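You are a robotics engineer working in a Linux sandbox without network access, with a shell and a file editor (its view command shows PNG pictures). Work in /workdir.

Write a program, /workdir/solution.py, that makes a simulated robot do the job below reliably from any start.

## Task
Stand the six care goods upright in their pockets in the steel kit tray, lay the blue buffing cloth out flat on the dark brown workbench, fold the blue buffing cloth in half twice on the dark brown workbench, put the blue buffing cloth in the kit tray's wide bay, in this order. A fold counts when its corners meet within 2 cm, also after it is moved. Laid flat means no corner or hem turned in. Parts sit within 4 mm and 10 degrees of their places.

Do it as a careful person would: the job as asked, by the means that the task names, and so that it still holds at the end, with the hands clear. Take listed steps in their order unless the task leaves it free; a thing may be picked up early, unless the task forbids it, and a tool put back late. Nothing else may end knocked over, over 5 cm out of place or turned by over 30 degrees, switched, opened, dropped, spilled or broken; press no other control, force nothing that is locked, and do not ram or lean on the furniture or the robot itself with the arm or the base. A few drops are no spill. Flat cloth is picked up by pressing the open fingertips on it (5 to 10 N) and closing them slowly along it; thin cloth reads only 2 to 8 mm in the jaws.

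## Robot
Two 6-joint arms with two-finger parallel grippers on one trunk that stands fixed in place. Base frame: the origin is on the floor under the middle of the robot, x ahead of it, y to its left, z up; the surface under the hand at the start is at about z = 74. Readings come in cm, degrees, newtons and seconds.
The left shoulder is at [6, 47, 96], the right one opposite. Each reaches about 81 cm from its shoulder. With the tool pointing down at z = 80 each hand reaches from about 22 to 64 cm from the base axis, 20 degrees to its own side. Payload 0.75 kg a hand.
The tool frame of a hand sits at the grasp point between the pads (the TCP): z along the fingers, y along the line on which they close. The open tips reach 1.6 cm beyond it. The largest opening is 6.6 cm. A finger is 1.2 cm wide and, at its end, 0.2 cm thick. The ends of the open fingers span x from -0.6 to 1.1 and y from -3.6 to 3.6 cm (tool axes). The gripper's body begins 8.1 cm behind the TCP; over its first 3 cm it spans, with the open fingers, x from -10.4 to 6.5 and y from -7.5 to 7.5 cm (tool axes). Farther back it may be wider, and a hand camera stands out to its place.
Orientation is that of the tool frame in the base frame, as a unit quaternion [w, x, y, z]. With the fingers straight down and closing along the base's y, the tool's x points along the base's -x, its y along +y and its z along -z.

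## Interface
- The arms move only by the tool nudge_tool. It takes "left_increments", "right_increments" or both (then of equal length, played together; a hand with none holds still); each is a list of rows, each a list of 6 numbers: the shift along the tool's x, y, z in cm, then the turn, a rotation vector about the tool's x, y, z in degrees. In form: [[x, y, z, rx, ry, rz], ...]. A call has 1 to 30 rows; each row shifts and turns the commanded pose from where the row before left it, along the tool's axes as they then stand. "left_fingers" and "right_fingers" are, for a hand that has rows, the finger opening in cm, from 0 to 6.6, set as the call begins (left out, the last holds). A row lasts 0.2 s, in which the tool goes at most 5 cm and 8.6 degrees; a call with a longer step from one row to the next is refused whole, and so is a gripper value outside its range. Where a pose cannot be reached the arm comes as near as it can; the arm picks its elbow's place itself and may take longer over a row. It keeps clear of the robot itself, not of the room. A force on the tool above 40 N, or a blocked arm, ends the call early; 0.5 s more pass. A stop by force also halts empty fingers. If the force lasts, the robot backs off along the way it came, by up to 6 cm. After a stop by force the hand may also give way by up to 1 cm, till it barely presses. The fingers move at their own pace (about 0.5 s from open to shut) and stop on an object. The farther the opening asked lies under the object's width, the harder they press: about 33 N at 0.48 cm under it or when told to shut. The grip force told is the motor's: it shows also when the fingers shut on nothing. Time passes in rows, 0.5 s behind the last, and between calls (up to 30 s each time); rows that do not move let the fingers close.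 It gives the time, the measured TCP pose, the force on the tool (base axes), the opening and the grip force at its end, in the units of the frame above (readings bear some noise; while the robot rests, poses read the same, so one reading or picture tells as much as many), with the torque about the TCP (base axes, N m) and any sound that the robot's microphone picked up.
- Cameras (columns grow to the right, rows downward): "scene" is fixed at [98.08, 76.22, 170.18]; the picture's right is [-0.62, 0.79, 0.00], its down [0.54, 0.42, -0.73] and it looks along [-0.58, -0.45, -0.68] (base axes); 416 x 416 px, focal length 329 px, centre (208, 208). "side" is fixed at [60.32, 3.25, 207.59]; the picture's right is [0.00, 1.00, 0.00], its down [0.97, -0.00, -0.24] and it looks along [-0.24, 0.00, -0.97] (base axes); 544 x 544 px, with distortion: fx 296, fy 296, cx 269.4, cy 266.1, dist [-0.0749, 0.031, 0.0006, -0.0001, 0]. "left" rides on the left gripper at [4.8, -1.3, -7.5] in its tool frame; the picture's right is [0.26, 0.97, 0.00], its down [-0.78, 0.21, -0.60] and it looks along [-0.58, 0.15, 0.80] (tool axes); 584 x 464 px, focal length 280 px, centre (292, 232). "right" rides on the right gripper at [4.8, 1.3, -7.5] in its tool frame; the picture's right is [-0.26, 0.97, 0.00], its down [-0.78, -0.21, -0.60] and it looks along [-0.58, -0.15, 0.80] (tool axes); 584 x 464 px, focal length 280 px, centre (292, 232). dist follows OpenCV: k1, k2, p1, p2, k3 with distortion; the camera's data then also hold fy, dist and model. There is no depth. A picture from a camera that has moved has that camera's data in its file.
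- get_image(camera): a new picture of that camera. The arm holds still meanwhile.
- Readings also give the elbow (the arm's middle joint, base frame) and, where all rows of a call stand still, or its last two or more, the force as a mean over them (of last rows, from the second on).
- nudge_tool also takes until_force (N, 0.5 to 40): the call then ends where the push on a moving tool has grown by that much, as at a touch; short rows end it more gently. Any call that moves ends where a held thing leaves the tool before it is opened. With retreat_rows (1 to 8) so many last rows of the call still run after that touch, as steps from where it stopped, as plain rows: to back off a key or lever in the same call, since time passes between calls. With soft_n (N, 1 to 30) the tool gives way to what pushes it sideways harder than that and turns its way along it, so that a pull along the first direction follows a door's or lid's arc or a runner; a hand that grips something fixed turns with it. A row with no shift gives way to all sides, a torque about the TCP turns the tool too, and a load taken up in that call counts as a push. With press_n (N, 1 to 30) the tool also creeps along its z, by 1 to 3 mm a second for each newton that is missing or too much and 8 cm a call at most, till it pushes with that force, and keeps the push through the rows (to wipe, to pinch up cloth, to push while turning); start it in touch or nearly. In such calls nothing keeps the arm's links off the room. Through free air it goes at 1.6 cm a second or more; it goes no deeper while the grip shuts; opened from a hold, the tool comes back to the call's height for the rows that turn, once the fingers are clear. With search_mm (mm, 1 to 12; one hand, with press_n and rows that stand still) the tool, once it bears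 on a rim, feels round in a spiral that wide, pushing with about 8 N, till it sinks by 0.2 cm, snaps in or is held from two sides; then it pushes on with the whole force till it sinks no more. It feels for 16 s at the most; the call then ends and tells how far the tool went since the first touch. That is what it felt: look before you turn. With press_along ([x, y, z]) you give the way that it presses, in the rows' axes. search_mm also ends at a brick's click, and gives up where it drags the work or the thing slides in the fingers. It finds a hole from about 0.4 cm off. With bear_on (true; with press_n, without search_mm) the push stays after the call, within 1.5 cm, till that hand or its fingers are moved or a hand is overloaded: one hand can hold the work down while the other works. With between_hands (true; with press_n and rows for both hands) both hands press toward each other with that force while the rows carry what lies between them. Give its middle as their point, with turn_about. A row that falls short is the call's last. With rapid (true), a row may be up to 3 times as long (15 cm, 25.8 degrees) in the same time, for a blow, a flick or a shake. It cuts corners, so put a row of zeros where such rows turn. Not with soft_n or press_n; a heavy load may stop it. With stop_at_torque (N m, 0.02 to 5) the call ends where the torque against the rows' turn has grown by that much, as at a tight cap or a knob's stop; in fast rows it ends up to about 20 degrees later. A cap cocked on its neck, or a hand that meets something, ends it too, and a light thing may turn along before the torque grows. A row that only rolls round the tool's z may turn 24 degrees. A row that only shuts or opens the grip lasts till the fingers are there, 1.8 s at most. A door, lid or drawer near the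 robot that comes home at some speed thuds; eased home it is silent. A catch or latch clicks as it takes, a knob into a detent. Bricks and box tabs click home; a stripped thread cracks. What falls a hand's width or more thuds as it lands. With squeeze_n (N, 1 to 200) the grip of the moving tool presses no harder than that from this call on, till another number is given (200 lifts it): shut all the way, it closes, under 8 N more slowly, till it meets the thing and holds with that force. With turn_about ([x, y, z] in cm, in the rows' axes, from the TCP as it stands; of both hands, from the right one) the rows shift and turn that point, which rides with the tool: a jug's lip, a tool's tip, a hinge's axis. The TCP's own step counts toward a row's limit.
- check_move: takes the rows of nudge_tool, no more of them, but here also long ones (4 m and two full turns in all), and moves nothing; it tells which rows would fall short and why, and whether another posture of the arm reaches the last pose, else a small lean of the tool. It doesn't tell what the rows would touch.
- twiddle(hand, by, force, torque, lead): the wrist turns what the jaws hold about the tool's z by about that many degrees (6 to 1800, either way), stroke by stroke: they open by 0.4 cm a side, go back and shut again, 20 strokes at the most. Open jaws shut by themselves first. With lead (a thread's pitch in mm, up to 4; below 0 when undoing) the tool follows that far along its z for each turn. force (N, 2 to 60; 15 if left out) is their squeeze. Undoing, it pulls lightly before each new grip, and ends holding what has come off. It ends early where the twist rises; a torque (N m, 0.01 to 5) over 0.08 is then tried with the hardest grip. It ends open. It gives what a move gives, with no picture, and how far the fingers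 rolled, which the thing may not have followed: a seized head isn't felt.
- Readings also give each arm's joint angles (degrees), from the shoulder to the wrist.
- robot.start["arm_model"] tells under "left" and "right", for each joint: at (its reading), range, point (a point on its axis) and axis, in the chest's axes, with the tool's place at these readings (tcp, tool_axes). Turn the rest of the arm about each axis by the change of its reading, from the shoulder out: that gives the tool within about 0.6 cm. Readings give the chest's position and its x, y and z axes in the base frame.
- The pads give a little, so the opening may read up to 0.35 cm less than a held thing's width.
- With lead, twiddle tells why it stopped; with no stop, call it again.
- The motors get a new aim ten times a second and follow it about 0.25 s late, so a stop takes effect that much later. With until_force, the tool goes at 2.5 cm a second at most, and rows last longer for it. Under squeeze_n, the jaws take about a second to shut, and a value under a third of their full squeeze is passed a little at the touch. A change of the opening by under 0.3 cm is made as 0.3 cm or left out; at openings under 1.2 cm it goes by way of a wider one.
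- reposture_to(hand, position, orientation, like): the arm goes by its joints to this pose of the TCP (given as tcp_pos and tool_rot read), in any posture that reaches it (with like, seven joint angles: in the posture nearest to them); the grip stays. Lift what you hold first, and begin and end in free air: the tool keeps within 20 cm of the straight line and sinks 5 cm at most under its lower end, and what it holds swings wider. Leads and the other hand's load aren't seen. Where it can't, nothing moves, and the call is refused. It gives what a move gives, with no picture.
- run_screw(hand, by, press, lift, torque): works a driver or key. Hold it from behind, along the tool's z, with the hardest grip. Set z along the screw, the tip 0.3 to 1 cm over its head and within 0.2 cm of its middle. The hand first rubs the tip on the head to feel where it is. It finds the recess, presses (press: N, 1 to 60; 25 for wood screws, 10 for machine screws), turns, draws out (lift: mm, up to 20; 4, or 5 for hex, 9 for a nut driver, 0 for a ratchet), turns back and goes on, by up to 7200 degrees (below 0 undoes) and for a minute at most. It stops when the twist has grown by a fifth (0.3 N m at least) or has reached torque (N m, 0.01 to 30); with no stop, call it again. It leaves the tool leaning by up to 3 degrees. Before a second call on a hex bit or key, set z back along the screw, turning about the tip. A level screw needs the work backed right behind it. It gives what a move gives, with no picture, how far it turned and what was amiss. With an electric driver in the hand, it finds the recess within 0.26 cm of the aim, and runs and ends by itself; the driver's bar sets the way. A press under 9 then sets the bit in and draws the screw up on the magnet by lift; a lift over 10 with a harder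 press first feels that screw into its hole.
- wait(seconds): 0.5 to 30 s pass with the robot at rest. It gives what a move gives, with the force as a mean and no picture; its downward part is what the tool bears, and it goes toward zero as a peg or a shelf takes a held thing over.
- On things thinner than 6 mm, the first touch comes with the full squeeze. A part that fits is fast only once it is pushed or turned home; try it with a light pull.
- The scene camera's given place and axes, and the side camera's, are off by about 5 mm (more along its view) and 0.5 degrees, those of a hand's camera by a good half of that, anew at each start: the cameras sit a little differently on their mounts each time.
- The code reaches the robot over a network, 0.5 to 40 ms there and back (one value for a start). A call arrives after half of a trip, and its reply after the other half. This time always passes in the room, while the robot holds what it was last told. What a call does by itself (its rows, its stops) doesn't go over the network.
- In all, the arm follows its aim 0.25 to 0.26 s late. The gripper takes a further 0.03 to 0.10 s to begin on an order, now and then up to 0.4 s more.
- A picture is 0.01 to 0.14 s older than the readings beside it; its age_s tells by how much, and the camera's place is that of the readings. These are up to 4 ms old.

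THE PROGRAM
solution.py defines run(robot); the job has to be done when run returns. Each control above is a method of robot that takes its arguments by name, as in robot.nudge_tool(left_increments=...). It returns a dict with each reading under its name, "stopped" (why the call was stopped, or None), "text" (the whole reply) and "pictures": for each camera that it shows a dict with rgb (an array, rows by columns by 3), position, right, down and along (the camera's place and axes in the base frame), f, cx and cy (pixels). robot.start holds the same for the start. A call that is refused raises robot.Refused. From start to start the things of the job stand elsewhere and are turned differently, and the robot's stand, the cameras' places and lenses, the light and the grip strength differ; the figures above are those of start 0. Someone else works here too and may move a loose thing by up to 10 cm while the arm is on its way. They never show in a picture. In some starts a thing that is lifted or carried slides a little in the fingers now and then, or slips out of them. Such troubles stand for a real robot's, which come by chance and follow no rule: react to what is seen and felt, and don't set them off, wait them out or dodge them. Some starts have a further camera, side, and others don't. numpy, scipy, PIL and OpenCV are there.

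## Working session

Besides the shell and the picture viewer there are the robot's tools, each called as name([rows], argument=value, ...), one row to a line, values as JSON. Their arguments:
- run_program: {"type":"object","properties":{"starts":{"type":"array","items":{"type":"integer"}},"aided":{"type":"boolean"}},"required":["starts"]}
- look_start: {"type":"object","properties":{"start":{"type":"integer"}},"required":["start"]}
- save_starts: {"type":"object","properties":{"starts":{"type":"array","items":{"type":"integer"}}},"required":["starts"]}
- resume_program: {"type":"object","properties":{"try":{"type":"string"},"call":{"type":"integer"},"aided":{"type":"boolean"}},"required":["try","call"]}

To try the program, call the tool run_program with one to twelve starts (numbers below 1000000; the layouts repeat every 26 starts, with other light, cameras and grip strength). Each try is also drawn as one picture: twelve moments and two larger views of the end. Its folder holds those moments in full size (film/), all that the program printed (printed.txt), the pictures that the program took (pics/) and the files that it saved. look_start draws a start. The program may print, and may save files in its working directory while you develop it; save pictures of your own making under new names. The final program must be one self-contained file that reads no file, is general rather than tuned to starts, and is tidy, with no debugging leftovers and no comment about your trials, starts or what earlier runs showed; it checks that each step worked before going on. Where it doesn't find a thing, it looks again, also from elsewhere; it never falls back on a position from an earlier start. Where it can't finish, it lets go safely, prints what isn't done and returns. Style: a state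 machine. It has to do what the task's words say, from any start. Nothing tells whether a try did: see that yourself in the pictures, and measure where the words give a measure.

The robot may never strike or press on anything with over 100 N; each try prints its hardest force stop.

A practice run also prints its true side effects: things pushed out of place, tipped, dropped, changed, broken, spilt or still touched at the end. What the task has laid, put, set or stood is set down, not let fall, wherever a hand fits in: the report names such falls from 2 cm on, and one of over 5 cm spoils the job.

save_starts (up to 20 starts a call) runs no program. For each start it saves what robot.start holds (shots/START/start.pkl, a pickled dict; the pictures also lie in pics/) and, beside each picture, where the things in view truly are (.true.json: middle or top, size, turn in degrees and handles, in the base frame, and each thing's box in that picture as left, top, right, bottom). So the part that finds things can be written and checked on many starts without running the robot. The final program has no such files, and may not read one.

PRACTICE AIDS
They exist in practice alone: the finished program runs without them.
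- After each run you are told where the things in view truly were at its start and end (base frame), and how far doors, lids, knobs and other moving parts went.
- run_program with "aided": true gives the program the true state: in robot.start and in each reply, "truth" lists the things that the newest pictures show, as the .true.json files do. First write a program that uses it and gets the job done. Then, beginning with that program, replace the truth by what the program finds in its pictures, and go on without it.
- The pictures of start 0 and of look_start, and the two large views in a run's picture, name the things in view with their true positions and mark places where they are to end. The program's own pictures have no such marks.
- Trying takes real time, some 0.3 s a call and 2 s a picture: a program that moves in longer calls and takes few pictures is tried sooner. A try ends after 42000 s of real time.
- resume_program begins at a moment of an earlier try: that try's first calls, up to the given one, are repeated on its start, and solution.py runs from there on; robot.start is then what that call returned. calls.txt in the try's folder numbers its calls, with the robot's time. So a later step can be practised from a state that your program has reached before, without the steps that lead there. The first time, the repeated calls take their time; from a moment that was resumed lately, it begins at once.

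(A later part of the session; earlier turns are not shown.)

```bash
cd /workdir; cat src/c_arm.py src/g_hold.py
```

```text
# ---------------------------------------------------------------- arms

class Trouble(Exception):
    """A step did not go as planned; the job looks again and decides anew."""


class Slip(Trouble):
    """A call ended early: what was held left the hand, or the hand met something."""


def box_points(xs, ys, zs):
    return np.array([(x, y, z) for x in xs for y in ys for z in zs], float)


def finger_points(side, opening):
    """Corners of one finger in the tool frame."""
    sections = ((TIP, -0.25, 0.95, 0.0, 0.2), (-3.1, -1.85, 1.9, 0.3, 2.2), (-5.9, -2.8, 2.7, 0.3, 2.4))
    return np.vstack([box_points((x0, x1), (side * (opening / 2 + y0), side * (opening / 2 + y1)), (z,))
                      for z, x0, x1, y0, y1 in sections])


GRIPPER = np.vstack([finger_points(-1, OPEN), finger_points(1, OPEN),
                     box_points((-10.4, 6.5), (-7.5, 7.5), (-8.1, -11.1))])


def finger_edges(opening):
    """Points on the fingertips' outline as the hand's camera sees it: points, tangents, outward directions."""
    rows = []
    for side in (-1, 1):
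        y = opening / 2 + 0.013
        for start, along, length, outward in (
                (vec(0.855, side * y, TIP), vec(-1, 0, 0), 1.015, vec(0, -side, 0)),
                (vec(-0.16, side * y, TIP), vec(-0.341, side * 0.089, -1), 4.5, vec(0, -side, 0)),
                (vec(0.855, side * (y + 0.153), TIP), vec(0.202, side * 0.427, -1), 3.5, vec(1, 0, 0))):
            rows += [(start + along * length * share, unit(along), outward) for share in np.linspace(0.15, 0.85, 14)]
    return [np.array(column) for column in zip(*rows)]


class Arm:
    """One arm: where it is read, where it truly is, and what to command to bring it somewhere.

    `errors` are the calibrated faults of the chain from the base to the camera: six joint offsets,
    the last link's shift and turn, and the base's shift and tilt."""

    ERROR_SPREAD = vec(1.2, 0.8, 0.5, 3, 3, 3, 0.3, 0.3, 0.4, 0.35, 0.35, 0.35, 0.9, 0.9, 0.4, 0.7, 0.7)
    JOINT_MARGIN = vec(5, 0.7, 5, 5, 5, 5)
    JOINT_PLAY = vec(0.08, 0.08, 0.08, 0.2, 0.25, 0.3)

    def __init__(self, side, start):
        self.side = side
        self.sign = 1 if side == "left" else -1
        chest = Pose(start["chest position"], Rotation.from_matrix(np.array(start["chest axes"]).T).as_matrix())
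        self.model = Kinematics(start["arm_model"][side], chest)
        self.shoulder = self.model.shoulder
        self.note(start)
        self.given_mount = self.read.inverse() @ View(start["pictures"][side]).pose
        self.mount = self.given_mount
        self.errors = np.zeros(len(self.ERROR_SPREAD))
        self.command, self.aim, self.goal = self.read, self.q.copy(), self.q.copy()
        self.drift = np.zeros(6)
        self.give = np.column_stack([(0, 0.16, 0.19, 0.5, 0.5, 0), (0.24, 0.55, 0.45, 0.17, 0.15, 0.23)])
        self.give_doubt = [np.diag(vec(sag, 0.15) ** 2) for sag in (0.01, 0.04, 0.04, 0.3, 0.3, 0.01)]

    def note(self, reply):
        self.read = Pose(reply[self.side + "_tcp_pos"], from_quaternion(reply[self.side + "_tool_rot"]))
        joints = np.array(reply[self.side + "_joint angles"])[self.model.used]
        finer = self.model.inverse(self.read, joints)
        self.q = finer if finer is not None and np.abs(finer - joints).max() < 0.5 else joints
        self.force = np.array(reply[self.side + "_wrist_force"], float)
        self.opening = reply[self.side + "_opening"]
        self.grip = reply[self.side + "_gripper_force"]

    # true poses

    def base_fault(self, errors):
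        tilt = turn([errors[15], errors[16], 0.0])
        return Pose(errors[12:15] + self.shoulder - tilt @ self.shoulder, tilt)

    def camera_at(self, q, errors=None):
        """The camera's true pose at joint readings q, and its twist for a unit of each error."""
        errors = self.errors if errors is None else errors
        tool, points, axes = self.model.chain(q + errors[:6])
        camera = tool @ self.given_mount.moved(errors[6:12])
        spin = lambda axes, about: np.vstack([np.radians(np.cross(axes, camera.p - about)).T, axes.T])
        slide = lambda axes: np.vstack([axes.T, np.zeros((3, 3))])
        slope = np.hstack([spin(axes, points), slide(tool.R.T), spin(tool.R.T, camera.p),
                           slide(np.eye(3)), spin(np.eye(3)[:2], self.shoulder)])
        return self.base_fault(errors) @ camera, slope

    def last_link(self):
        return self.given_mount.moved(self.errors[6:12]) @ self.mount.inverse()

    def tool_at(self, q):
        return self.base_fault(self.errors) @ self.model.forward(q + self.errors[:6]) @ self.last_link()

    @property
    def tool(self):
        return self.tool_at(self.q)

    def joints_for(self, pose, seed=None):
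        """Joint readings at which the tool truly stands at `pose`, or None if that is out of easy reach."""
        plain = self.base_fault(self.errors).inverse() @ pose @ self.last_link().inverse()
        q = self.model.solve(plain, (self.goal if seed is None else seed) + self.errors[:6])
        if q is None:
            return None
        q = q - self.errors[:6]
        low, high = self.model.limits.T + np.outer((1, -1), self.JOINT_MARGIN)
        easy = (q > low).all() and (q < high).all() and q[2] > 18 and q[4] > 8 and abs(q[3]) < 110
        return q if easy else None

    def viewpoints(self, point, distances, clear=85.0):
        """Joints at which the camera looks at a point from behind the fingers, the nearest and steepest first."""
        outward = heading(point - self.shoulder)
        for distance, yaw, lean in itertools.product(distances, (0, -50, 50, -100, 100), (0, 12, 24, -15)):
            R = pointing_down(outward + yaw, lean)
            tool = Pose(point - R @ self.mount.apply(distance * unit((0, -0.28, 1))), R)
            q = self.joints_for(tool, np.zeros(6))
            if q is not None and tool.apply(GRIPPER)[:, 2].min() > clear and tool.p[0] > 22:
                yield q

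    # sag and friction

    def loads(self, q):
        """Rough gravity torque on each joint."""
        tool, points, axes = self.model.chain(q)
        masses = ((0.8, (points[1] + points[2]) / 2, 1), (0.6, (points[2] + points[4]) / 2, 2),
                  (0.9, points[4] + (tool.p - points[4]) * 0.42 - tool.R[:, 0], 5))
        torque = np.zeros(6)
        for mass, centre, last in masses:
            lever = np.cross(centre - points[:last + 1], UP)
            torque[:last + 1] -= 0.0981 * mass * (lever * axes[:last + 1]).sum(1)
        return torque

    def aim_for(self, q, drift):
        """Joint command that brings the joints to q, when they last moved the way of `drift` (-1 to 1)."""
        return q - self.give[:, 0] * self.loads(q) + self.give[:, 1] * drift

    def learn_give(self, moved):
        """Refine sag and friction from where the joints came to rest in free air."""
        loads = self.loads(self.q)
        for i in np.flatnonzero(moved & (np.abs(self.drift) > 0.95)):
            feature = vec(loads[i], -self.drift[i])
            doubt = self.give_doubt[i]
            gain = doubt @ feature / (feature @ doubt @ feature + 0.25 ** 2)
            self.give[i] += gain * np.clip(self.q[i] - self.aim[i] - self.give[i] @ feature, -0.8, 0.8)
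            self.give_doubt[i] = doubt - np.outer(gain, feature @ doubt)

    def row_to(self, aim):
        """The row that takes the command to the joint aim."""
        pose = self.model.forward(aim)
        step = self.command.inverse() @ pose
        self.command, self.aim = pose, aim
        return [float(v) for v in (*step.p, *turn_of(step.R))]

    def rows_along(self, joints):
        rows = []
        for q in joints:
            self.drift = np.clip(self.drift + (q - self.goal) / 0.15, -1, 1)
            self.goal = q
            rows.append(self.row_to(self.aim_for(q, self.drift)))
        return rows

    def line(self, poses, step, count=None, seed=None):
        """Joints along straight lines from the present goal through the poses, or None."""
        q = self.goal if seed is None else seed
        here, joints = self.tool_at(q), []
        for pose in poses:
            pieces = count or self.pieces(here, pose, step)
            for share in np.arange(1, pieces + 1) / pieces:
                q, before = self.joints_for(here.toward(pose, share), q), q
                if q is None or np.abs(q - before).max() > 40:
                    return None
                joints.append(q)
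            here = pose
        return joints

    @staticmethod
    def pieces(here, there, step):
        twist = here.twist_to(there)
        return max(1, int(np.ceil(max(norm(twist[:3]) / step, norm(twist[3:]) / min(7.0, 3.5 * step)))))

    def sweep(self, q, seed=None):
        """Joints along a straight line in joint space, in steps that a row allows."""
        start = self.goal if seed is None else seed
        probes = [self.model.forward(start + (q - start) * share) for share in np.linspace(0, 1, 7)]
        count = 6 * max(norm(a.twist_to(b)[:3]) / 3.8 for a, b in zip(probes, probes[1:]))
        count = int(np.ceil(max(count, 6 * max(norm(a.twist_to(b)[3:]) / 7 for a, b in zip(probes, probes[1:])), 1)))
        return [start + (q - start) * share for share in np.arange(1, count + 1) / count]


class Body:
    """The robot: moves of one or both arms, grips and pictures."""

    def __init__(self, robot):
        self.robot = robot
        self.left, self.right = Arm("left", robot.start), Arm("right", robot.start)
        self.arms = (self.left, self.right)
        self.fixed_cameras = [name for name in ("side", "scene") if name in robot.start["pictures"]]
        self.bench_tints = {}

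    def other(self, arm):
        return self.right if arm is self.left else self.left

    def note(self, reply):
        for arm in self.arms:
            arm.note(reply)

    def synchronise(self, arm, lift=0.0):
        """Make the command a known pose again, close to where the arm stands."""
        for rise in (lift, lift + 1.5, lift + 4.0):
            q = arm.model.inverse(arm.read.shifted(rise * UP), arm.q)
            if q is None:
                continue
            aim = arm.aim_for(q, np.zeros(6))
            pose = arm.model.forward(aim)
            like = np.insert(aim, 2, 0.0).tolist()
            try:
                self.note(self.robot.reposture_to(hand=arm.side, position=pose.p.tolist(),
                                                  orientation=to_quaternion(pose.R), like=like))
            except self.robot.Refused:
                continue
            arm.command, arm.aim, arm.goal, arm.drift = pose, aim, q, np.zeros(6)
            return
        arm.goal, arm.drift = arm.q.copy(), np.zeros(6)
        arm.aim = arm.aim_for(arm.q, arm.drift)
        arm.command = arm.model.forward(arm.aim)

    def send(self, rows, fingers=None, **options):
        """Play rows, given for each arm, together; raises Slip if a call ends early."""
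        length = max(len(own) for own in rows.values())
        for first in range(0, length, 30):
            call = dict(options)
            for arm, own in rows.items():
                call[arm.side + "_increments"] = (own + [[0.0] * 6] * (length - len(own)))[first:first + 30]
                if fingers is not None:
                    call[arm.side + "_fingers"] = float(fingers)
            try:
                reply = self.robot.nudge_tool(**call)
                self.note(reply)
                stopped = reply["stopped"] or next((key for key in reply if "out of reach" in key), None)
            except self.robot.Refused as refusal:
                stopped = str(refusal)
            if stopped:
                for arm in rows:
                    self.synchronise(arm, 0.5)
                raise Slip(stopped)

    def follow(self, joints, fingers=None, free=True):
        """Take each arm along its list of joint readings."""
        before = {arm: arm.q for arm in joints}
        self.send({arm: arm.rows_along(path) for arm, path in joints.items()}, fingers)
        if free:
            for arm in joints:
                arm.learn_give(np.abs(arm.q - before[arm]) > 1.5)

    def move(self, arm, poses, step=3.0, fingers=None, free=True):
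        """Take the tool along straight lines through the poses."""
        joints = arm.line(poses, step)
        if joints is None:
            raise Trouble("the %s hand cannot go there" % arm.side)
        self.follow({arm: joints}, fingers, free)

    def move_both(self, poses, step=3.0, fingers=None, free=True):
        """Take several tools along straight lines through their poses, in step with each other."""
        joints = {arm: [arm.goal] for arm in poses}
        for stage in zip(*poses.values()):
            count = max(arm.pieces(arm.tool_at(joints[arm][-1]), pose, step) for arm, pose in zip(poses, stage))
            for arm, pose in zip(poses, stage):
                part = arm.line([pose], step, count, joints[arm][-1])
                if part is None:
                    raise Trouble("the %s hand cannot go there" % arm.side)
                joints[arm] += part
        self.follow({arm: path[1:] for arm, path in joints.items()}, fingers, free)

    def travel(self, arm, q, clear=87.0, fingers=None):
        """Swing the arm by its joints to q, raising it on the way so that the gripper stays above `clear`."""
        lowest = lambda joints: arm.tool_at(joints).apply(GRIPPER)[:, 2].min()
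        clear = min(clear, lowest(arm.goal) - 0.3, lowest(q) - 0.3)
        for raised in (0, 6, 12, 18, 26, 36):
            middle = (arm.goal + q) / 2 - vec(0, raised, 0, 0, 0, 0)
            path = arm.sweep(middle) + arm.sweep(q, middle) if raised else arm.sweep(q)
            if min(lowest(joints) for joints in path) >= clear:
                break
        self.follow({arm: path}, fingers)

    def park(self, arm):
        """Take the hand up and out to its own side."""
        pose = Pose(vec(24, 66 * arm.sign, 106), pointing_down(45 * arm.sign))
        if norm(arm.tool.p - pose.p) > 5:
            self.rise(arm)
            self.travel(arm, arm.joints_for(pose, np.zeros(6)))

    def rise(self, arm, clear=85.0):
        """Lift the hand straight up until the whole gripper is above `clear`."""
        tool = arm.tool_at(arm.goal)
        lacking = clear - tool.apply(GRIPPER)[:, 2].min()
        if lacking > 0.5:
            joints = arm.line([tool.shifted(lacking * UP)], 2.5) or arm.sweep(arm.goal - vec(0, lacking * 1.2, 0, 0, 0, 0))
            self.follow({arm: joints}, free=False)

    def settle(self, arms, tolerance, tries=4):
        """Work against friction until each tool is within `tolerance` of its goal."""
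        for _ in range(tries):
            rows = {}
            for arm in arms:
                miss = arm.goal - arm.q
                if norm(arm.tool.apply([0, 0, 3]) - arm.tool_at(arm.goal).apply([0, 0, 3])) > tolerance:
                    turned = (np.abs(miss) > 0.12) & (miss * arm.drift < 0)
                    wanted = np.where(turned, np.sign(miss), arm.drift)
                    aim = arm.aim + np.clip(miss, -3, 3) * 0.9 + 0.6 * arm.give[:, 1] * (wanted - arm.drift)
                    arm.drift = wanted
                    rows[arm] = [arm.row_to(aim)]
            if not rows:
                return
            self.send(rows)

    def fingers(self, arms, opening, **options):
        """Open or shut the fingers, with the joints eased first so that the jolt does not move them on."""
        for arm in arms:
            arm.drift = np.zeros(6)
        self.send({arm: [arm.row_to(arm.aim_for(arm.goal, arm.drift))] for arm in arms})
        self.send({arm: [[0.0] * 6] for arm in arms}, opening, **options)

    def wait(self, seconds):
        self.note(self.robot.wait(seconds=seconds))

    def picture(self, camera):
        view = View(self.robot.get_image(camera=camera)["pictures"][camera])
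        tints = self.bench_tints.setdefault(camera, [])
        if len(tints) < 12:
            tints += [tint for tint in [view.measure_bench()] if tint is not None]
        if tints:
            view.bench_tint = np.median(tints, axis=0)
        return view

    def look(self, arm):
        """A picture from a hand's camera at its calibrated pose, with the fingers masked."""
        view = self.picture(arm.side)
        view.q = arm.q.copy()
        view.pose = arm.camera_at(arm.q)[0]
        tool = arm.tool
        for side in (-1, 1):
            view.hide(tool.apply(finger_points(side, arm.opening)), 18 if arm.mount is arm.given_mount else 6)
        return view


def fit_mount(arm, views):
    """The camera's true place on the gripper, from the open fingers' outline in several pictures."""
    view = copy.copy(views[0])
    brightest = np.percentile([v.shade for v in views], 80, axis=0).astype(np.float32)
    points, tangents, outward = finger_edges(OPEN)
    fault = np.zeros(6)
    for reach in (24, 14, 8, 4, 3):
        view.pose = arm.given_mount.moved(fault)
        pixels, normals = view.normals(points, tangents, outward)
        steps, values = profiles(brightest, pixels, normals, reach + 1)
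        offsets, found = peaks(steps[1:-1], values[:, 2:] - values[:, :-2], 0.05, 0.4, np.diff(np.exp(values))[:, 1:])
        edges = pixels + offsets[:, None] * normals

        def misses(x):
            seen = view.pixels(arm.given_mount.moved(x).local(points))
            return ((seen - edges) * normals).sum(1)[found] / (reach / 4)

        fault = robust_fit(misses, fault, spread(0.3, 0.3, 0.4, 0.3, 0.3, 0.3))[0]
    return arm.given_mount.moved(fault)


# ---------------------------------------------------------------- holding and laying the cloth

FINGERTIP = vec(0.35, 0, TIP)
JOINT_SOFTNESS = vec(0.16, 0.16, 0.19, 0.5, 0.5, 0.5)
LEANS = np.arange(0.0, 72.0)


def flat(point):
    return vec(point[0], point[1], 0.0)


def on_bench(point):
    return vec(point[0], point[1], BENCH)


def tips_at(point, R):
    return Pose(point - R @ FINGERTIP, R)


def lean_needed(arm, point, R, axis, reach):
    """The least turn of the tool about `axis` through its tips that brings the wrist within `reach`, or None."""
    back = R @ (arm.model.wrist - FINGERTIP)
    along, angles = axis * (axis @ back), np.radians(LEANS)[:, None]
    wrists = point + along + (back - along) * np.cos(angles) + np.cross(axis, back) * np.sin(angles)
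    wrists = arm.base_fault(arm.errors).local(wrists)
    bent = arm.model.posture(wrists)[:, 1] - arm.errors[1] < arm.model.limits[1, 1] - 2.5
    easy = bent & (np.linalg.norm(wrists - arm.shoulder, axis=1) < reach)
    return LEANS[easy.argmax()] if easy.any() else None


def reaching(arm, point, R):
    """The tool with its tips at the point and axes R, leaning away from its shoulder as far as it has to."""
    axis = np.cross(unit(flat(point - arm.shoulder)), UP)
    lean = lean_needed(arm, point, R, axis, 57.0)
    return tips_at(point, turn((LEANS[-1] if lean is None else lean) * axis) @ R)


@functools.lru_cache(maxsize=None)
def gripper_tree():
    return spatial.cKDTree(gripper_cloud(4.0))


def arms_apart(first, second):
    """The gap between two arms, each given with its joint angles."""
    limbs, tools = [], []
    for arm, q in (first, second):
        tool, points, _ = arm.model.chain(q + arm.errors[:6])
        tools.append(arm.tool_at(q))
        limbs.append(np.linspace(tool.apply(arm.model.wrist), points[2], 7))
    hands = gripper_tree().query(tools[0].local(tools[1].apply(gripper_cloud(4.0))))[0].min()
    forearms = [gripper_tree().query(tool.local(limb))[0].min() - 5.5 for tool, limb in zip(tools, limbs[::-1])]
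    return min(hands, *forearms, spatial.distance.cdist(*limbs).min() - 11)


class Hold:
    """How one hand takes the cloth at a point on the bench.

    The fingers close along `outward`. Of their opening, the share `plough` starts on that side of the point.
    With a `roll` the outer finger stands lower, so that it can push a hem in from the bare bench."""

    def __init__(self, arm, point, outward, opening, plough, roll, facing, tilt=0.0):
        self.arm, self.point, self.outward = arm, np.array(point, float), outward
        self.opening, self.plough = opening, plough
        self.upright = turn(roll * np.cross(UP, outward)) @ pointing_down(heading(outward) + facing)
        ahead = direction(heading(outward) + facing)
        axis = np.cross(ahead * np.sign(ahead @ (point - arm.shoulder)), UP)
        self.lean = lean_needed(arm, self.point + plough * opening * outward / 2, self.upright, axis, 58.5)
        self.joints = None
        if self.lean is not None:
            self.lean = max(self.lean, tilt)
            self.R = turn(self.lean * axis) @ self.upright
            self.joints = arm.joints_for(self.tool(opening), np.zeros(6))
        if self.joints is not None and arm.joints_for(self.tool(0).shifted(3 * UP), self.joints) is None:
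            self.joints = None

    def tool(self, opening):
        """The tool's pose with the outer fingertip on the bench, at some stage of closing."""
        outer = vec(0, np.sign(self.R[:, 1] @ self.outward) * opening / 2, 0)
        edge = vec(0.5 * np.sign(-self.R[2, 0]) * min(1.0, abs(self.R[2, 0]) / 0.15), 0, 0)
        tool = Pose(self.point + self.plough * opening * self.outward - self.R @ (FINGERTIP + outer + edge), self.R)
        return tool.shifted(0.2 * UP)

    def pressing(self, opening, force, drag=0.0):
        """Joints at which the fingertips bear down with `force`, and inward with the share `drag` of it."""
        q = self.arm.joints_for(self.tool(opening), self.joints)
        q = self.joints if q is None else q
        return q - 0.46 * force * JOINT_SOFTNESS * ((UP + drag * self.outward) @ self.arm.model.jacobian(q)[1][:3])


class Carry:
    """Ways of one or two hands that carry the cloth together, told by their middle, their turn and their spread."""

    def __init__(self, holds):
        self.holds = holds
        self.middle = np.mean([hold.point for hold in holds], axis=0)
        self.span = norm(holds[0].point - holds[-1].point)

    def poses(self, middle, angle, span):
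        R = about_z(angle)
        return [reaching(hold.arm, middle + R @ unit(hold.point - self.middle) * span / 2, R @ hold.upright) for hold in self.holds]

    def paths(self, stations, step=4.0):
        """For each arm, the poses through stations (x, y, z, turn, span)."""
        fine = [stations[0]]
        for a, b in zip(stations, stations[1:]):
            count = int(max(norm(b[:3] - a[:3]), abs(b[3] - a[3]) / 3, abs(b[4] - a[4]) / 2) / step) + 1
            fine += list(np.linspace(a, b, count + 1)[1:])
        stages = [self.poses(station[:3], *station[3:]) for station in fine]
        return {hold.arm: [stage[i] for stage in stages] for i, hold in enumerate(self.holds)}
```

```bash
cd /workdir; cat src/f_plan.py
```

```text
# ---------------------------------------------------------------- what stands where, and how to move it

BIN_TOP, HEAP_TOP = 86.0, 80.0
PLATE_FRONT, PLATE_TOP = 18.3, 84.0


@functools.lru_cache(maxsize=None)
def gripper_cloud(opening):
    """Points all over the gripper and the wrist, in the tool frame."""
    parts = [box_points(np.linspace(-10.4, 6.5, 12), np.linspace(-7.5, 7.5, 11), (-8.1,)),
             box_points((-10.4, 6.5), np.linspace(-7.5, 7.5, 11), (-9.6, -11.1)),
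             round_points(*[(4.5, z) for z in (-14, -17, -20, -23)])[::3]]
    for side in (-1, 1):
        sections = finger_points(side, opening).reshape(3, 4, 3)
        for a, b in zip(sections, sections[1:]):
            corners = np.linspace(a, b, 8)
            parts += [corners.reshape(-1, 3), ((corners[:, :2] + corners[:, 2:]) / 2).reshape(-1, 3)]
    return np.vstack(parts)


def distance_chart(mask):
    """For each cell of the bench's chart, the distance in cm to the nearest cell of the mask."""
    return np.minimum(cv2.distanceTransform((~mask).astype(np.uint8), cv2.DIST_L2, 3) * BENCH_CHART.cell, 99)


def on_chart(chart, points):
    """Values of a chart of the bench under the points."""
    index = np.clip(np.round(BENCH_CHART.cells(points)), 0, np.array(BENCH_CHART.shape[::-1]) - 1).astype(int)
    return chart[index[..., 1], index[..., 0]]


class World:
    """What is known to stand on the bench."""

    def __init__(self, tray):
        self.tray, self.tray_doubt = tray, np.zeros((3, 3))
        self.things = []
        self.bare = np.zeros(BENCH_CHART.shape, bool)
        self.to_bin = self.to_cloth = distance_chart(self.bare)

    def chart(self, views):
        """Note where the bench is bare, and where the bin and the cloth are."""
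        self.bare = np.any([bench_grain(view)[1] > 0 for view in views], axis=0)
        points = BENCH_CHART.points(BENCH)

        def covered_by(colour):
            seen = np.any([(sample(view.likeness(colour), view.project(points)) > 0.5) & view.shows(view.project(points))
                           for view in views], axis=0)
            return cv2.morphologyEx((seen & ~self.bare).astype(np.uint8), cv2.MORPH_OPEN, np.ones((7, 7), np.uint8)) > 0

        self.to_bin = distance_chart(covered_by("orange")) - 2.5
        self.to_cloth = distance_chart(covered_by("blue") & (ndimage.binary_fill_holes(
            cv2.morphologyEx(self.bare.astype(np.uint8), cv2.MORPH_CLOSE, np.ones((25, 25), np.uint8)))))

    def tray_touched(self, by=1.0):
        self.tray_doubt = self.tray_doubt + np.diag((by * vec(0.3, 0.3, 1.0)) ** 2)

    def move_tray(self, tray):
        for thing in self.things:
            if thing.pocket is not None:
                thing.pose = tray @ self.tray.inverse() @ thing.pose
        self.tray = tray

    def track_tray(self, view):
        """Fit a hand's view to the tray, and move the tray by its likely share of the misfit.

        Returns the tray as it stands relative to that camera and how unsure its pockets' place is, or None."""
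        view, read = copy.copy(view), view.pose
        for thing in self.things:
            if thing.pocket is not None:
                view.hide(thing.points, 4)
        goods = np.max([view.likeness(colour) for colour in ("red", "yellow", "green", "pink", "blue")], axis=0) > 0.7
        view.hidden = view.hidden | cv2.dilate(cv2.erode(goods.astype(np.uint8), np.ones((5, 5))), np.ones((15, 15)))
        lever = -np.column_stack([np.eye(6)[:, :2], np.append(np.radians(np.cross(UP, read.p - self.tray.p)), UP)])
        scatter = np.linalg.inv(spread(0.2, 0.2, 0.15, 0.4, 0.4, 0.4)) + lever @ self.tray_doubt @ lever.T
        fits = []
        for shift in [np.zeros(3)] + [0.6 * direction(angle) for angle in range(0, 360, 60)]:
            view.pose = read
            share, information = fit_view(view, self.tray.shifted(shift), np.linalg.inv(scatter), (12, 8, 5, 3, 3))
            fits.append((share - 0.05 * norm(shift), shift, view.pose, information))
            if share > 0.85:
                break
        share, shift, pose, information = max(fits, key=lambda fit: fit[0])
        P('  tray share %.2f' % share, len(fits), len(visible_edges(view, self.tray)[0]), shift, read.twist_to(pose))
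        if share < 0.68:
            return None
        seen = read @ pose.inverse() @ self.tray.shifted(shift)
        x, y, yaw = self.tray_doubt @ lever.T @ np.linalg.solve(scatter, read.twist_to(pose))
        noise = np.linalg.inv(information + 1e-3 * np.eye(6))
        self.tray_doubt = self.tray_doubt - self.tray_doubt @ lever.T @ np.linalg.solve(scatter + noise, lever @ self.tray_doubt)
        self.move_tray(self.tray.moved(vec(x + shift[0], y + shift[1], 0, 0, 0, yaw)))
        swing = np.hstack([np.eye(3), np.radians(np.cross(np.eye(3), seen.apply((STRIP, 0, FOAM)) - read.p)).T])[:2]
        return seen, np.sqrt(np.trace(swing @ np.linalg.inv(np.linalg.inv(scatter) + information) @ swing.T))

    @staticmethod
    def on_bench(point):
        return 14 < point[0] < 88 and -60 < point[1] < 84

    def level_at(self, point):
        """The height of the surface under a point."""
        x, y, _ = self.tray.local(point)
        return BENCH if abs(x) > TRAY_HALF[0] or abs(y) > TRAY_HALF[1] else FOAM if x < STRIP_EDGE else FLOOR

    def pocket_pose(self, number, yaw=0.0):
        return Pose(np.append(POCKETS[number][1], FLOOR), about_z(yaw))

    def in_pocket(self, number, checked=False):
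        return Thing(KINDS[POCKETS[number][0]], self.tray @ self.pocket_pose(number), number, checked)

    def gaps(self, points, without=None):
        """The least distance of the points from each thing that is in the way."""
        local = self.tray.local(points)
        walls = np.maximum(np.abs((np.abs(local[:, :2]) - TRAY_HALF + 0.2).max(1)) - 0.2, local[:, 2] - RIM)
        foam = solid_distances(local - vec(STRIP, 0, BENCH), vec(3.55, 12, FOAM - BENCH))
        gaps = [points[:, 2] - BENCH, walls, foam, np.maximum(points[:, 0] - PLATE_FRONT, points[:, 2] - PLATE_TOP),
                np.maximum(on_chart(self.to_bin, points), points[:, 2] - BIN_TOP),
                np.maximum(on_chart(self.to_cloth, points), points[:, 2] - HEAP_TOP) + 0.3]
        return np.array([gap.min() for gap in gaps + [t.distances(points) for t in self.things if t is not without]])

    def carrying_path(self, start, end, cloud, without):
        """Poses from start to end, each as low as lets the cloud pass over everything."""
        twist = start.twist_to(end)
        shares = np.linspace(0, 1, int(max(norm(twist[:3]) / 1.5, norm(twist[3:]) / 8)) + 3)
        poses, rises = [start.toward(end, share) for share in shares], []
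        for pose in poses:
            points = pose.apply(cloud)
            rises.append(next((rise for rise in range(14) if self.gaps(points + rise * UP, without).min() > 1.0), 14))
        rises = ndimage.maximum_filter1d(rises, 3)
        steps = np.abs(np.subtract.outer(range(len(poses)), range(len(poses))))
        return [pose.shifted(rise * UP) for pose, rise in zip(poses, (rises - 1.2 * steps).max(1))]


def entry_poses(kind, way, steepness):
    """Poses that take a thing into its pocket, relative to its seat: tilted, it dips the corner that lies
    toward heading `way` in, leans it against the walls there, and rights itself along them."""
    toward = np.sign(direction(way).round(3)) if kind.symmetry else direction(way)
    corner = toward * kind.size / 2
    slope = steepness * toward * np.minimum((0.6 if kind.symmetry else 0.8) / kind.size, 0.27)
    dip = 0.6 * steepness
    poses = []
    for tilt, inward, depth in ((1, -0.25, -0.7), (1, -0.25, dip), (1, 0.22, dip), (0, 0.18, 1.0)):
        R = turn(tilt * np.degrees(np.arctan(norm(slope))) * np.cross(UP, unit(slope)))
        poses.append(Pose(corner - R @ corner + inward * toward + (FOAM - FLOOR - depth) * UP, R))
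    return poses


class Transfer:
    """One way to move a thing: with which arm and grasp (the tool in the thing's frame), and where to.

    Fingers that close `askew` to the thing's faces turn it by that much."""

    def __init__(self, arm, thing, tool, width, askew):
        self.arm, self.thing, self.width, self.askew = arm, thing, width, askew
        self.approach = thing.pose.inverse() @ tool
        self.grasp = Pose(thing.pose.p, about_z(askew) @ thing.pose.R).inverse() @ tool
        self.wide, self.loose = min(OPEN, width + 2.6 + abs(askew) / 15), min(OPEN, width + 0.8)
        self.target = self.pocket = self.joints = None
        self.cost = 0.0

    def standoff(self, tool):
        """The tool lifted until its fingertips are above the thing."""
        points = (tool @ self.grasp.inverse()).apply(self.thing.kind.points)
        return tool.shifted((points[:, 2].max() + 1.5 - tool.apply(finger_points(1, 0))[:, 2].min()) * UP)

    def way_in(self):
        """The tool high above the thing, just above it, and at the grasp."""
        tool = self.thing.pose @ self.approach
        standoff = self.standoff(tool)
        return standoff.shifted(max(85 - standoff.apply(GRIPPER)[:, 2].min(), 0) * UP), standoff, tool

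    def viewpoint(self, blank):
        """Joints near the way in from which the hand's camera sees the whole thing."""
        arm, view = self.arm, copy.copy(blank)
        for q in itertools.chain([arm.joints_for(self.way_in()[0], self.joints)], arm.viewpoints(self.thing.middle, (23, 27, 32, 38))):
            if q is not None:
                view.pose = arm.camera_at(q)[0]
                if view.frames(view.project(self.thing.points), 25).all():
                    return q
        raise Trouble("the %s cannot be seen from nearby" % self.thing.kind.name)

    def station(self, world, tool, opening, headroom=8):
        """Joints and cost of having the hand at a pose, or None where it cannot come or does not fit."""
        q = self.arm.joints_for(tool, np.zeros(6))
        if q is None or abs(q[5]) > 160 or self.arm.joints_for(tool.shifted(headroom * UP), q) is None:
            return None
        gaps = world.gaps(tool.apply(gripper_cloud(opening)), self.thing)
        if gaps.min() < 0.12:
            return None
        strain = 0.1 * max(30 - q[2], 0) + 0.1 * max(22 - q[4], 0) + 0.5 * max(q[1] - 65, 0)
        return q, 3 * (np.maximum(1.3 - gaps, 0) ** 2).sum() + strain

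    def path(self, world, start, end, held):
        cloud = np.vstack([gripper_cloud(self.width), held.apply(self.thing.kind.points[::2])])
        return world.carrying_path(start, end, cloud, self.thing)

    def to(self, world, target, pocket=None):
        """This transfer ending at a target pose, or None."""
        station = self.station(world, target @ self.grasp, self.loose if pocket is not None else self.wide)
        if station is None:
            return None
        transfer = copy.copy(self)
        transfer.target, transfer.pocket = target, pocket
        transfer.cost += station[1] + norm(turn_of(target.R @ self.thing.pose.R.T)) / 150
        return transfer

    def entries(self, world, held):
        """The ways into the pocket that the hand has room for, the best first."""
        kind, found = self.thing.kind, []
        for way, steepness in itertools.product(range(45, 405, 90 if kind.symmetry else 45), (1.0, 0.7, 0.4)):
            poses = entry_poses(kind, way, steepness)
            stations = [self.station(world, self.target @ pose @ held.inverse(), self.width, 0) for pose in poses]
            if all(stations):
                found.append((max(cost for _, cost in stations) + 12 * (1 - steepness), poses))
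        return [poses for _, poses in sorted(found, key=lambda entry: entry[0])]

    def passable(self, world):
        start, end = (tool.shifted(3.2 * UP) for tool in (self.thing.pose @ self.approach, self.target @ self.grasp))
        joints = self.arm.line(self.path(world, start, end, self.grasp.inverse()), 3.0, seed=self.joints)
        return joints is not None and all(q[4] > 11 and abs(q[3]) < 100 for q in joints)


def grasps(world, arm, thing, leans, askews=(0,), stretch=0.0):
    """The transfers that can take a thing up as it stands or lies, the easiest first.

    At a `stretch` of 1 the fingertips take it high up and at its near end."""
    kind, axes = thing.kind, thing.pose.R
    if not kind.symmetry and abs(axes[2, 2]) > 0.7:
        outward = heading(thing.middle - arm.shoulder)
        closings, askews = [(outward + yaw, kind.size[0]) for yaw in range(0, 360, 15)], (0,)
    else:
        level = [(np.cross(axes[:, 2], UP), kind.size[0])] if not kind.symmetry else \
            [(axes[:, i], kind.size[i]) for i in (0, 1) if abs(axes[2, i]) < 0.4]
        closings = [(heading(axis) + side, width) for axis, width in level for side in (-90, 90)]
    found = []
    for (yaw, width), lean, askew in itertools.product(closings, leans, askews):
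        if askew and width > 3:
            continue
        pad = thing.pose.apply(kind.grip * UP) if thing.upright else thing.middle
        pad[2] = max(pad[2], thing.points[:, 2].min() + 1.6)
        R = pointing_down(yaw + askew, lean)
        length = np.abs(direction(yaw) @ axes) @ kind.size if kind.symmetry else 0.0
        nearer = max(length / 2 - 1.0 - 0.3 * width * abs(np.tan(np.radians(askew))), 0)
        pad += stretch * ((kind.high_grip - kind.grip) * UP * thing.upright - nearer * direction(yaw) - 0.35 * R[:, 2])
        tool = Pose(pad - R @ PAD, R)
        transfer = Transfer(arm, thing, tool, width, askew)
        station = transfer.station(world, tool, transfer.wide)
        if station is not None:
            transfer.joints, transfer.lean = station[0], lean
            transfer.cost = station[1] + abs(lean) / 12 + abs(askew) / 5 + 3.0 * (width > 5.2) + abs(station[0][5]) / 200
            found.append(transfer)
    return sorted(found, key=lambda transfer: transfer.cost)


def cheapest(world, transfers):
    ranked = sorted((transfer for transfer in transfers if transfer), key=lambda transfer: transfer.cost)
    return next((transfer for transfer in ranked[:12] if transfer.passable(world)), None)


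def plan_stowing(world, arm, thing):
    """A transfer that takes a standing thing straight to a free pocket of its kind, or None."""
    taken = [other.pocket for other in world.things if other is not thing]
    pockets = [n for n, pocket in enumerate(POCKETS) if pocket[0] == thing.kind.name and n not in taken]
    if not thing.upright:
        return None
    return cheapest(world, [grasp.to(world, world.tray @ world.pocket_pose(n, yaw), n)
                            for grasp in grasps(world, arm, thing, (0, 10, 20))[:8] for n in pockets
                            for yaw in range(0, 360, thing.kind.symmetry or 45)])


def free_spots(world, thing, home, limit):
    """Places on the bench with room for a thing and within `limit` of `home`, the handiest first."""
    roomy = distance_chart(~ndimage.binary_closing(world.bare, iterations=4))
    spots = []
    for xy in box_points(np.arange(28, 78, 2.0), np.arange(-25, 72, 2.0), (0,))[:, :2]:
        reach, way = norm(xy - home), norm(xy - thing.middle[:2])
        if reach < limit:
            gap = world.gaps(np.append(xy, BENCH + 2)[None], thing)[1:].min()
            room = min(gap, on_chart(roomy, xy) + 2)
            if room > 6 or (way < 7 and gap > 4.5):
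                spots.append((max(reach - 53, 0) + max(28 - reach, 0) + 0.5 * max(10 - room, 0) + way / 15, xy))
    return [xy for _, xy in sorted(spots, key=lambda spot: spot[0])]


def plan_standing(world, options, home, limit=np.inf):
    """A transfer with one of these grasps that stands their thing on the bench near `home`, or None."""
    thing = options[0].thing
    upended = np.eye(3) if thing.pose.R[2, 2] > -0.5 else turn((0, 90, 0))
    for xy in free_spots(world, thing, home, limit)[:120]:
        transfer = cheapest(world, [
            grasp.to(world, resting(thing.kind, about_z(yaw + heading(thing.pose.R[:, 0])) @ upended, xy).pose)
            for grasp in options if norm(xy - grasp.arm.shoulder[:2]) < 76 for yaw in range(0, 360, 15)])
        if transfer:
            return transfer
    return None


def plan_staging(world, arms, thing, stretch):
    """A transfer that stands a thing where the left hand takes it more easily, or None."""
    home = arms[0].shoulder[:2]
    options = [grasp for arm in arms
               for grasp in grasps(world, arm, thing, (-45, -30, 0, 15, 25, 30, 35, 40, 44, 48, 51, 54, 57, 60),
                                   (0, -15, 15, -28, 28, -38, 38) if thing.upright else (0,), stretch)[:6 if thing.upright else 16]]
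    limit = max(norm(thing.middle[:2] - home) - 1.5, 56) if thing.upright else np.inf
    return plan_standing(world, options, home, limit) if options else None


def plan_next(world, arms, things):
    """The next transfer: straight into a pocket if that can be done, else to a better place on the bench."""
    nearest = sorted(things, key=lambda thing: norm(thing.middle - arms[0].shoulder))
    lowest = sorted(nearest, key=lambda thing: thing.kind.size[2])
    plans = itertools.chain((plan_stowing(world, arms[0], thing) for thing in lowest),
                            (plan_staging(world, arms, thing, stretch) for stretch in (0, 0.5, 1) for thing in nearest))
    return next((plan for plan in plans if plan), None)
```

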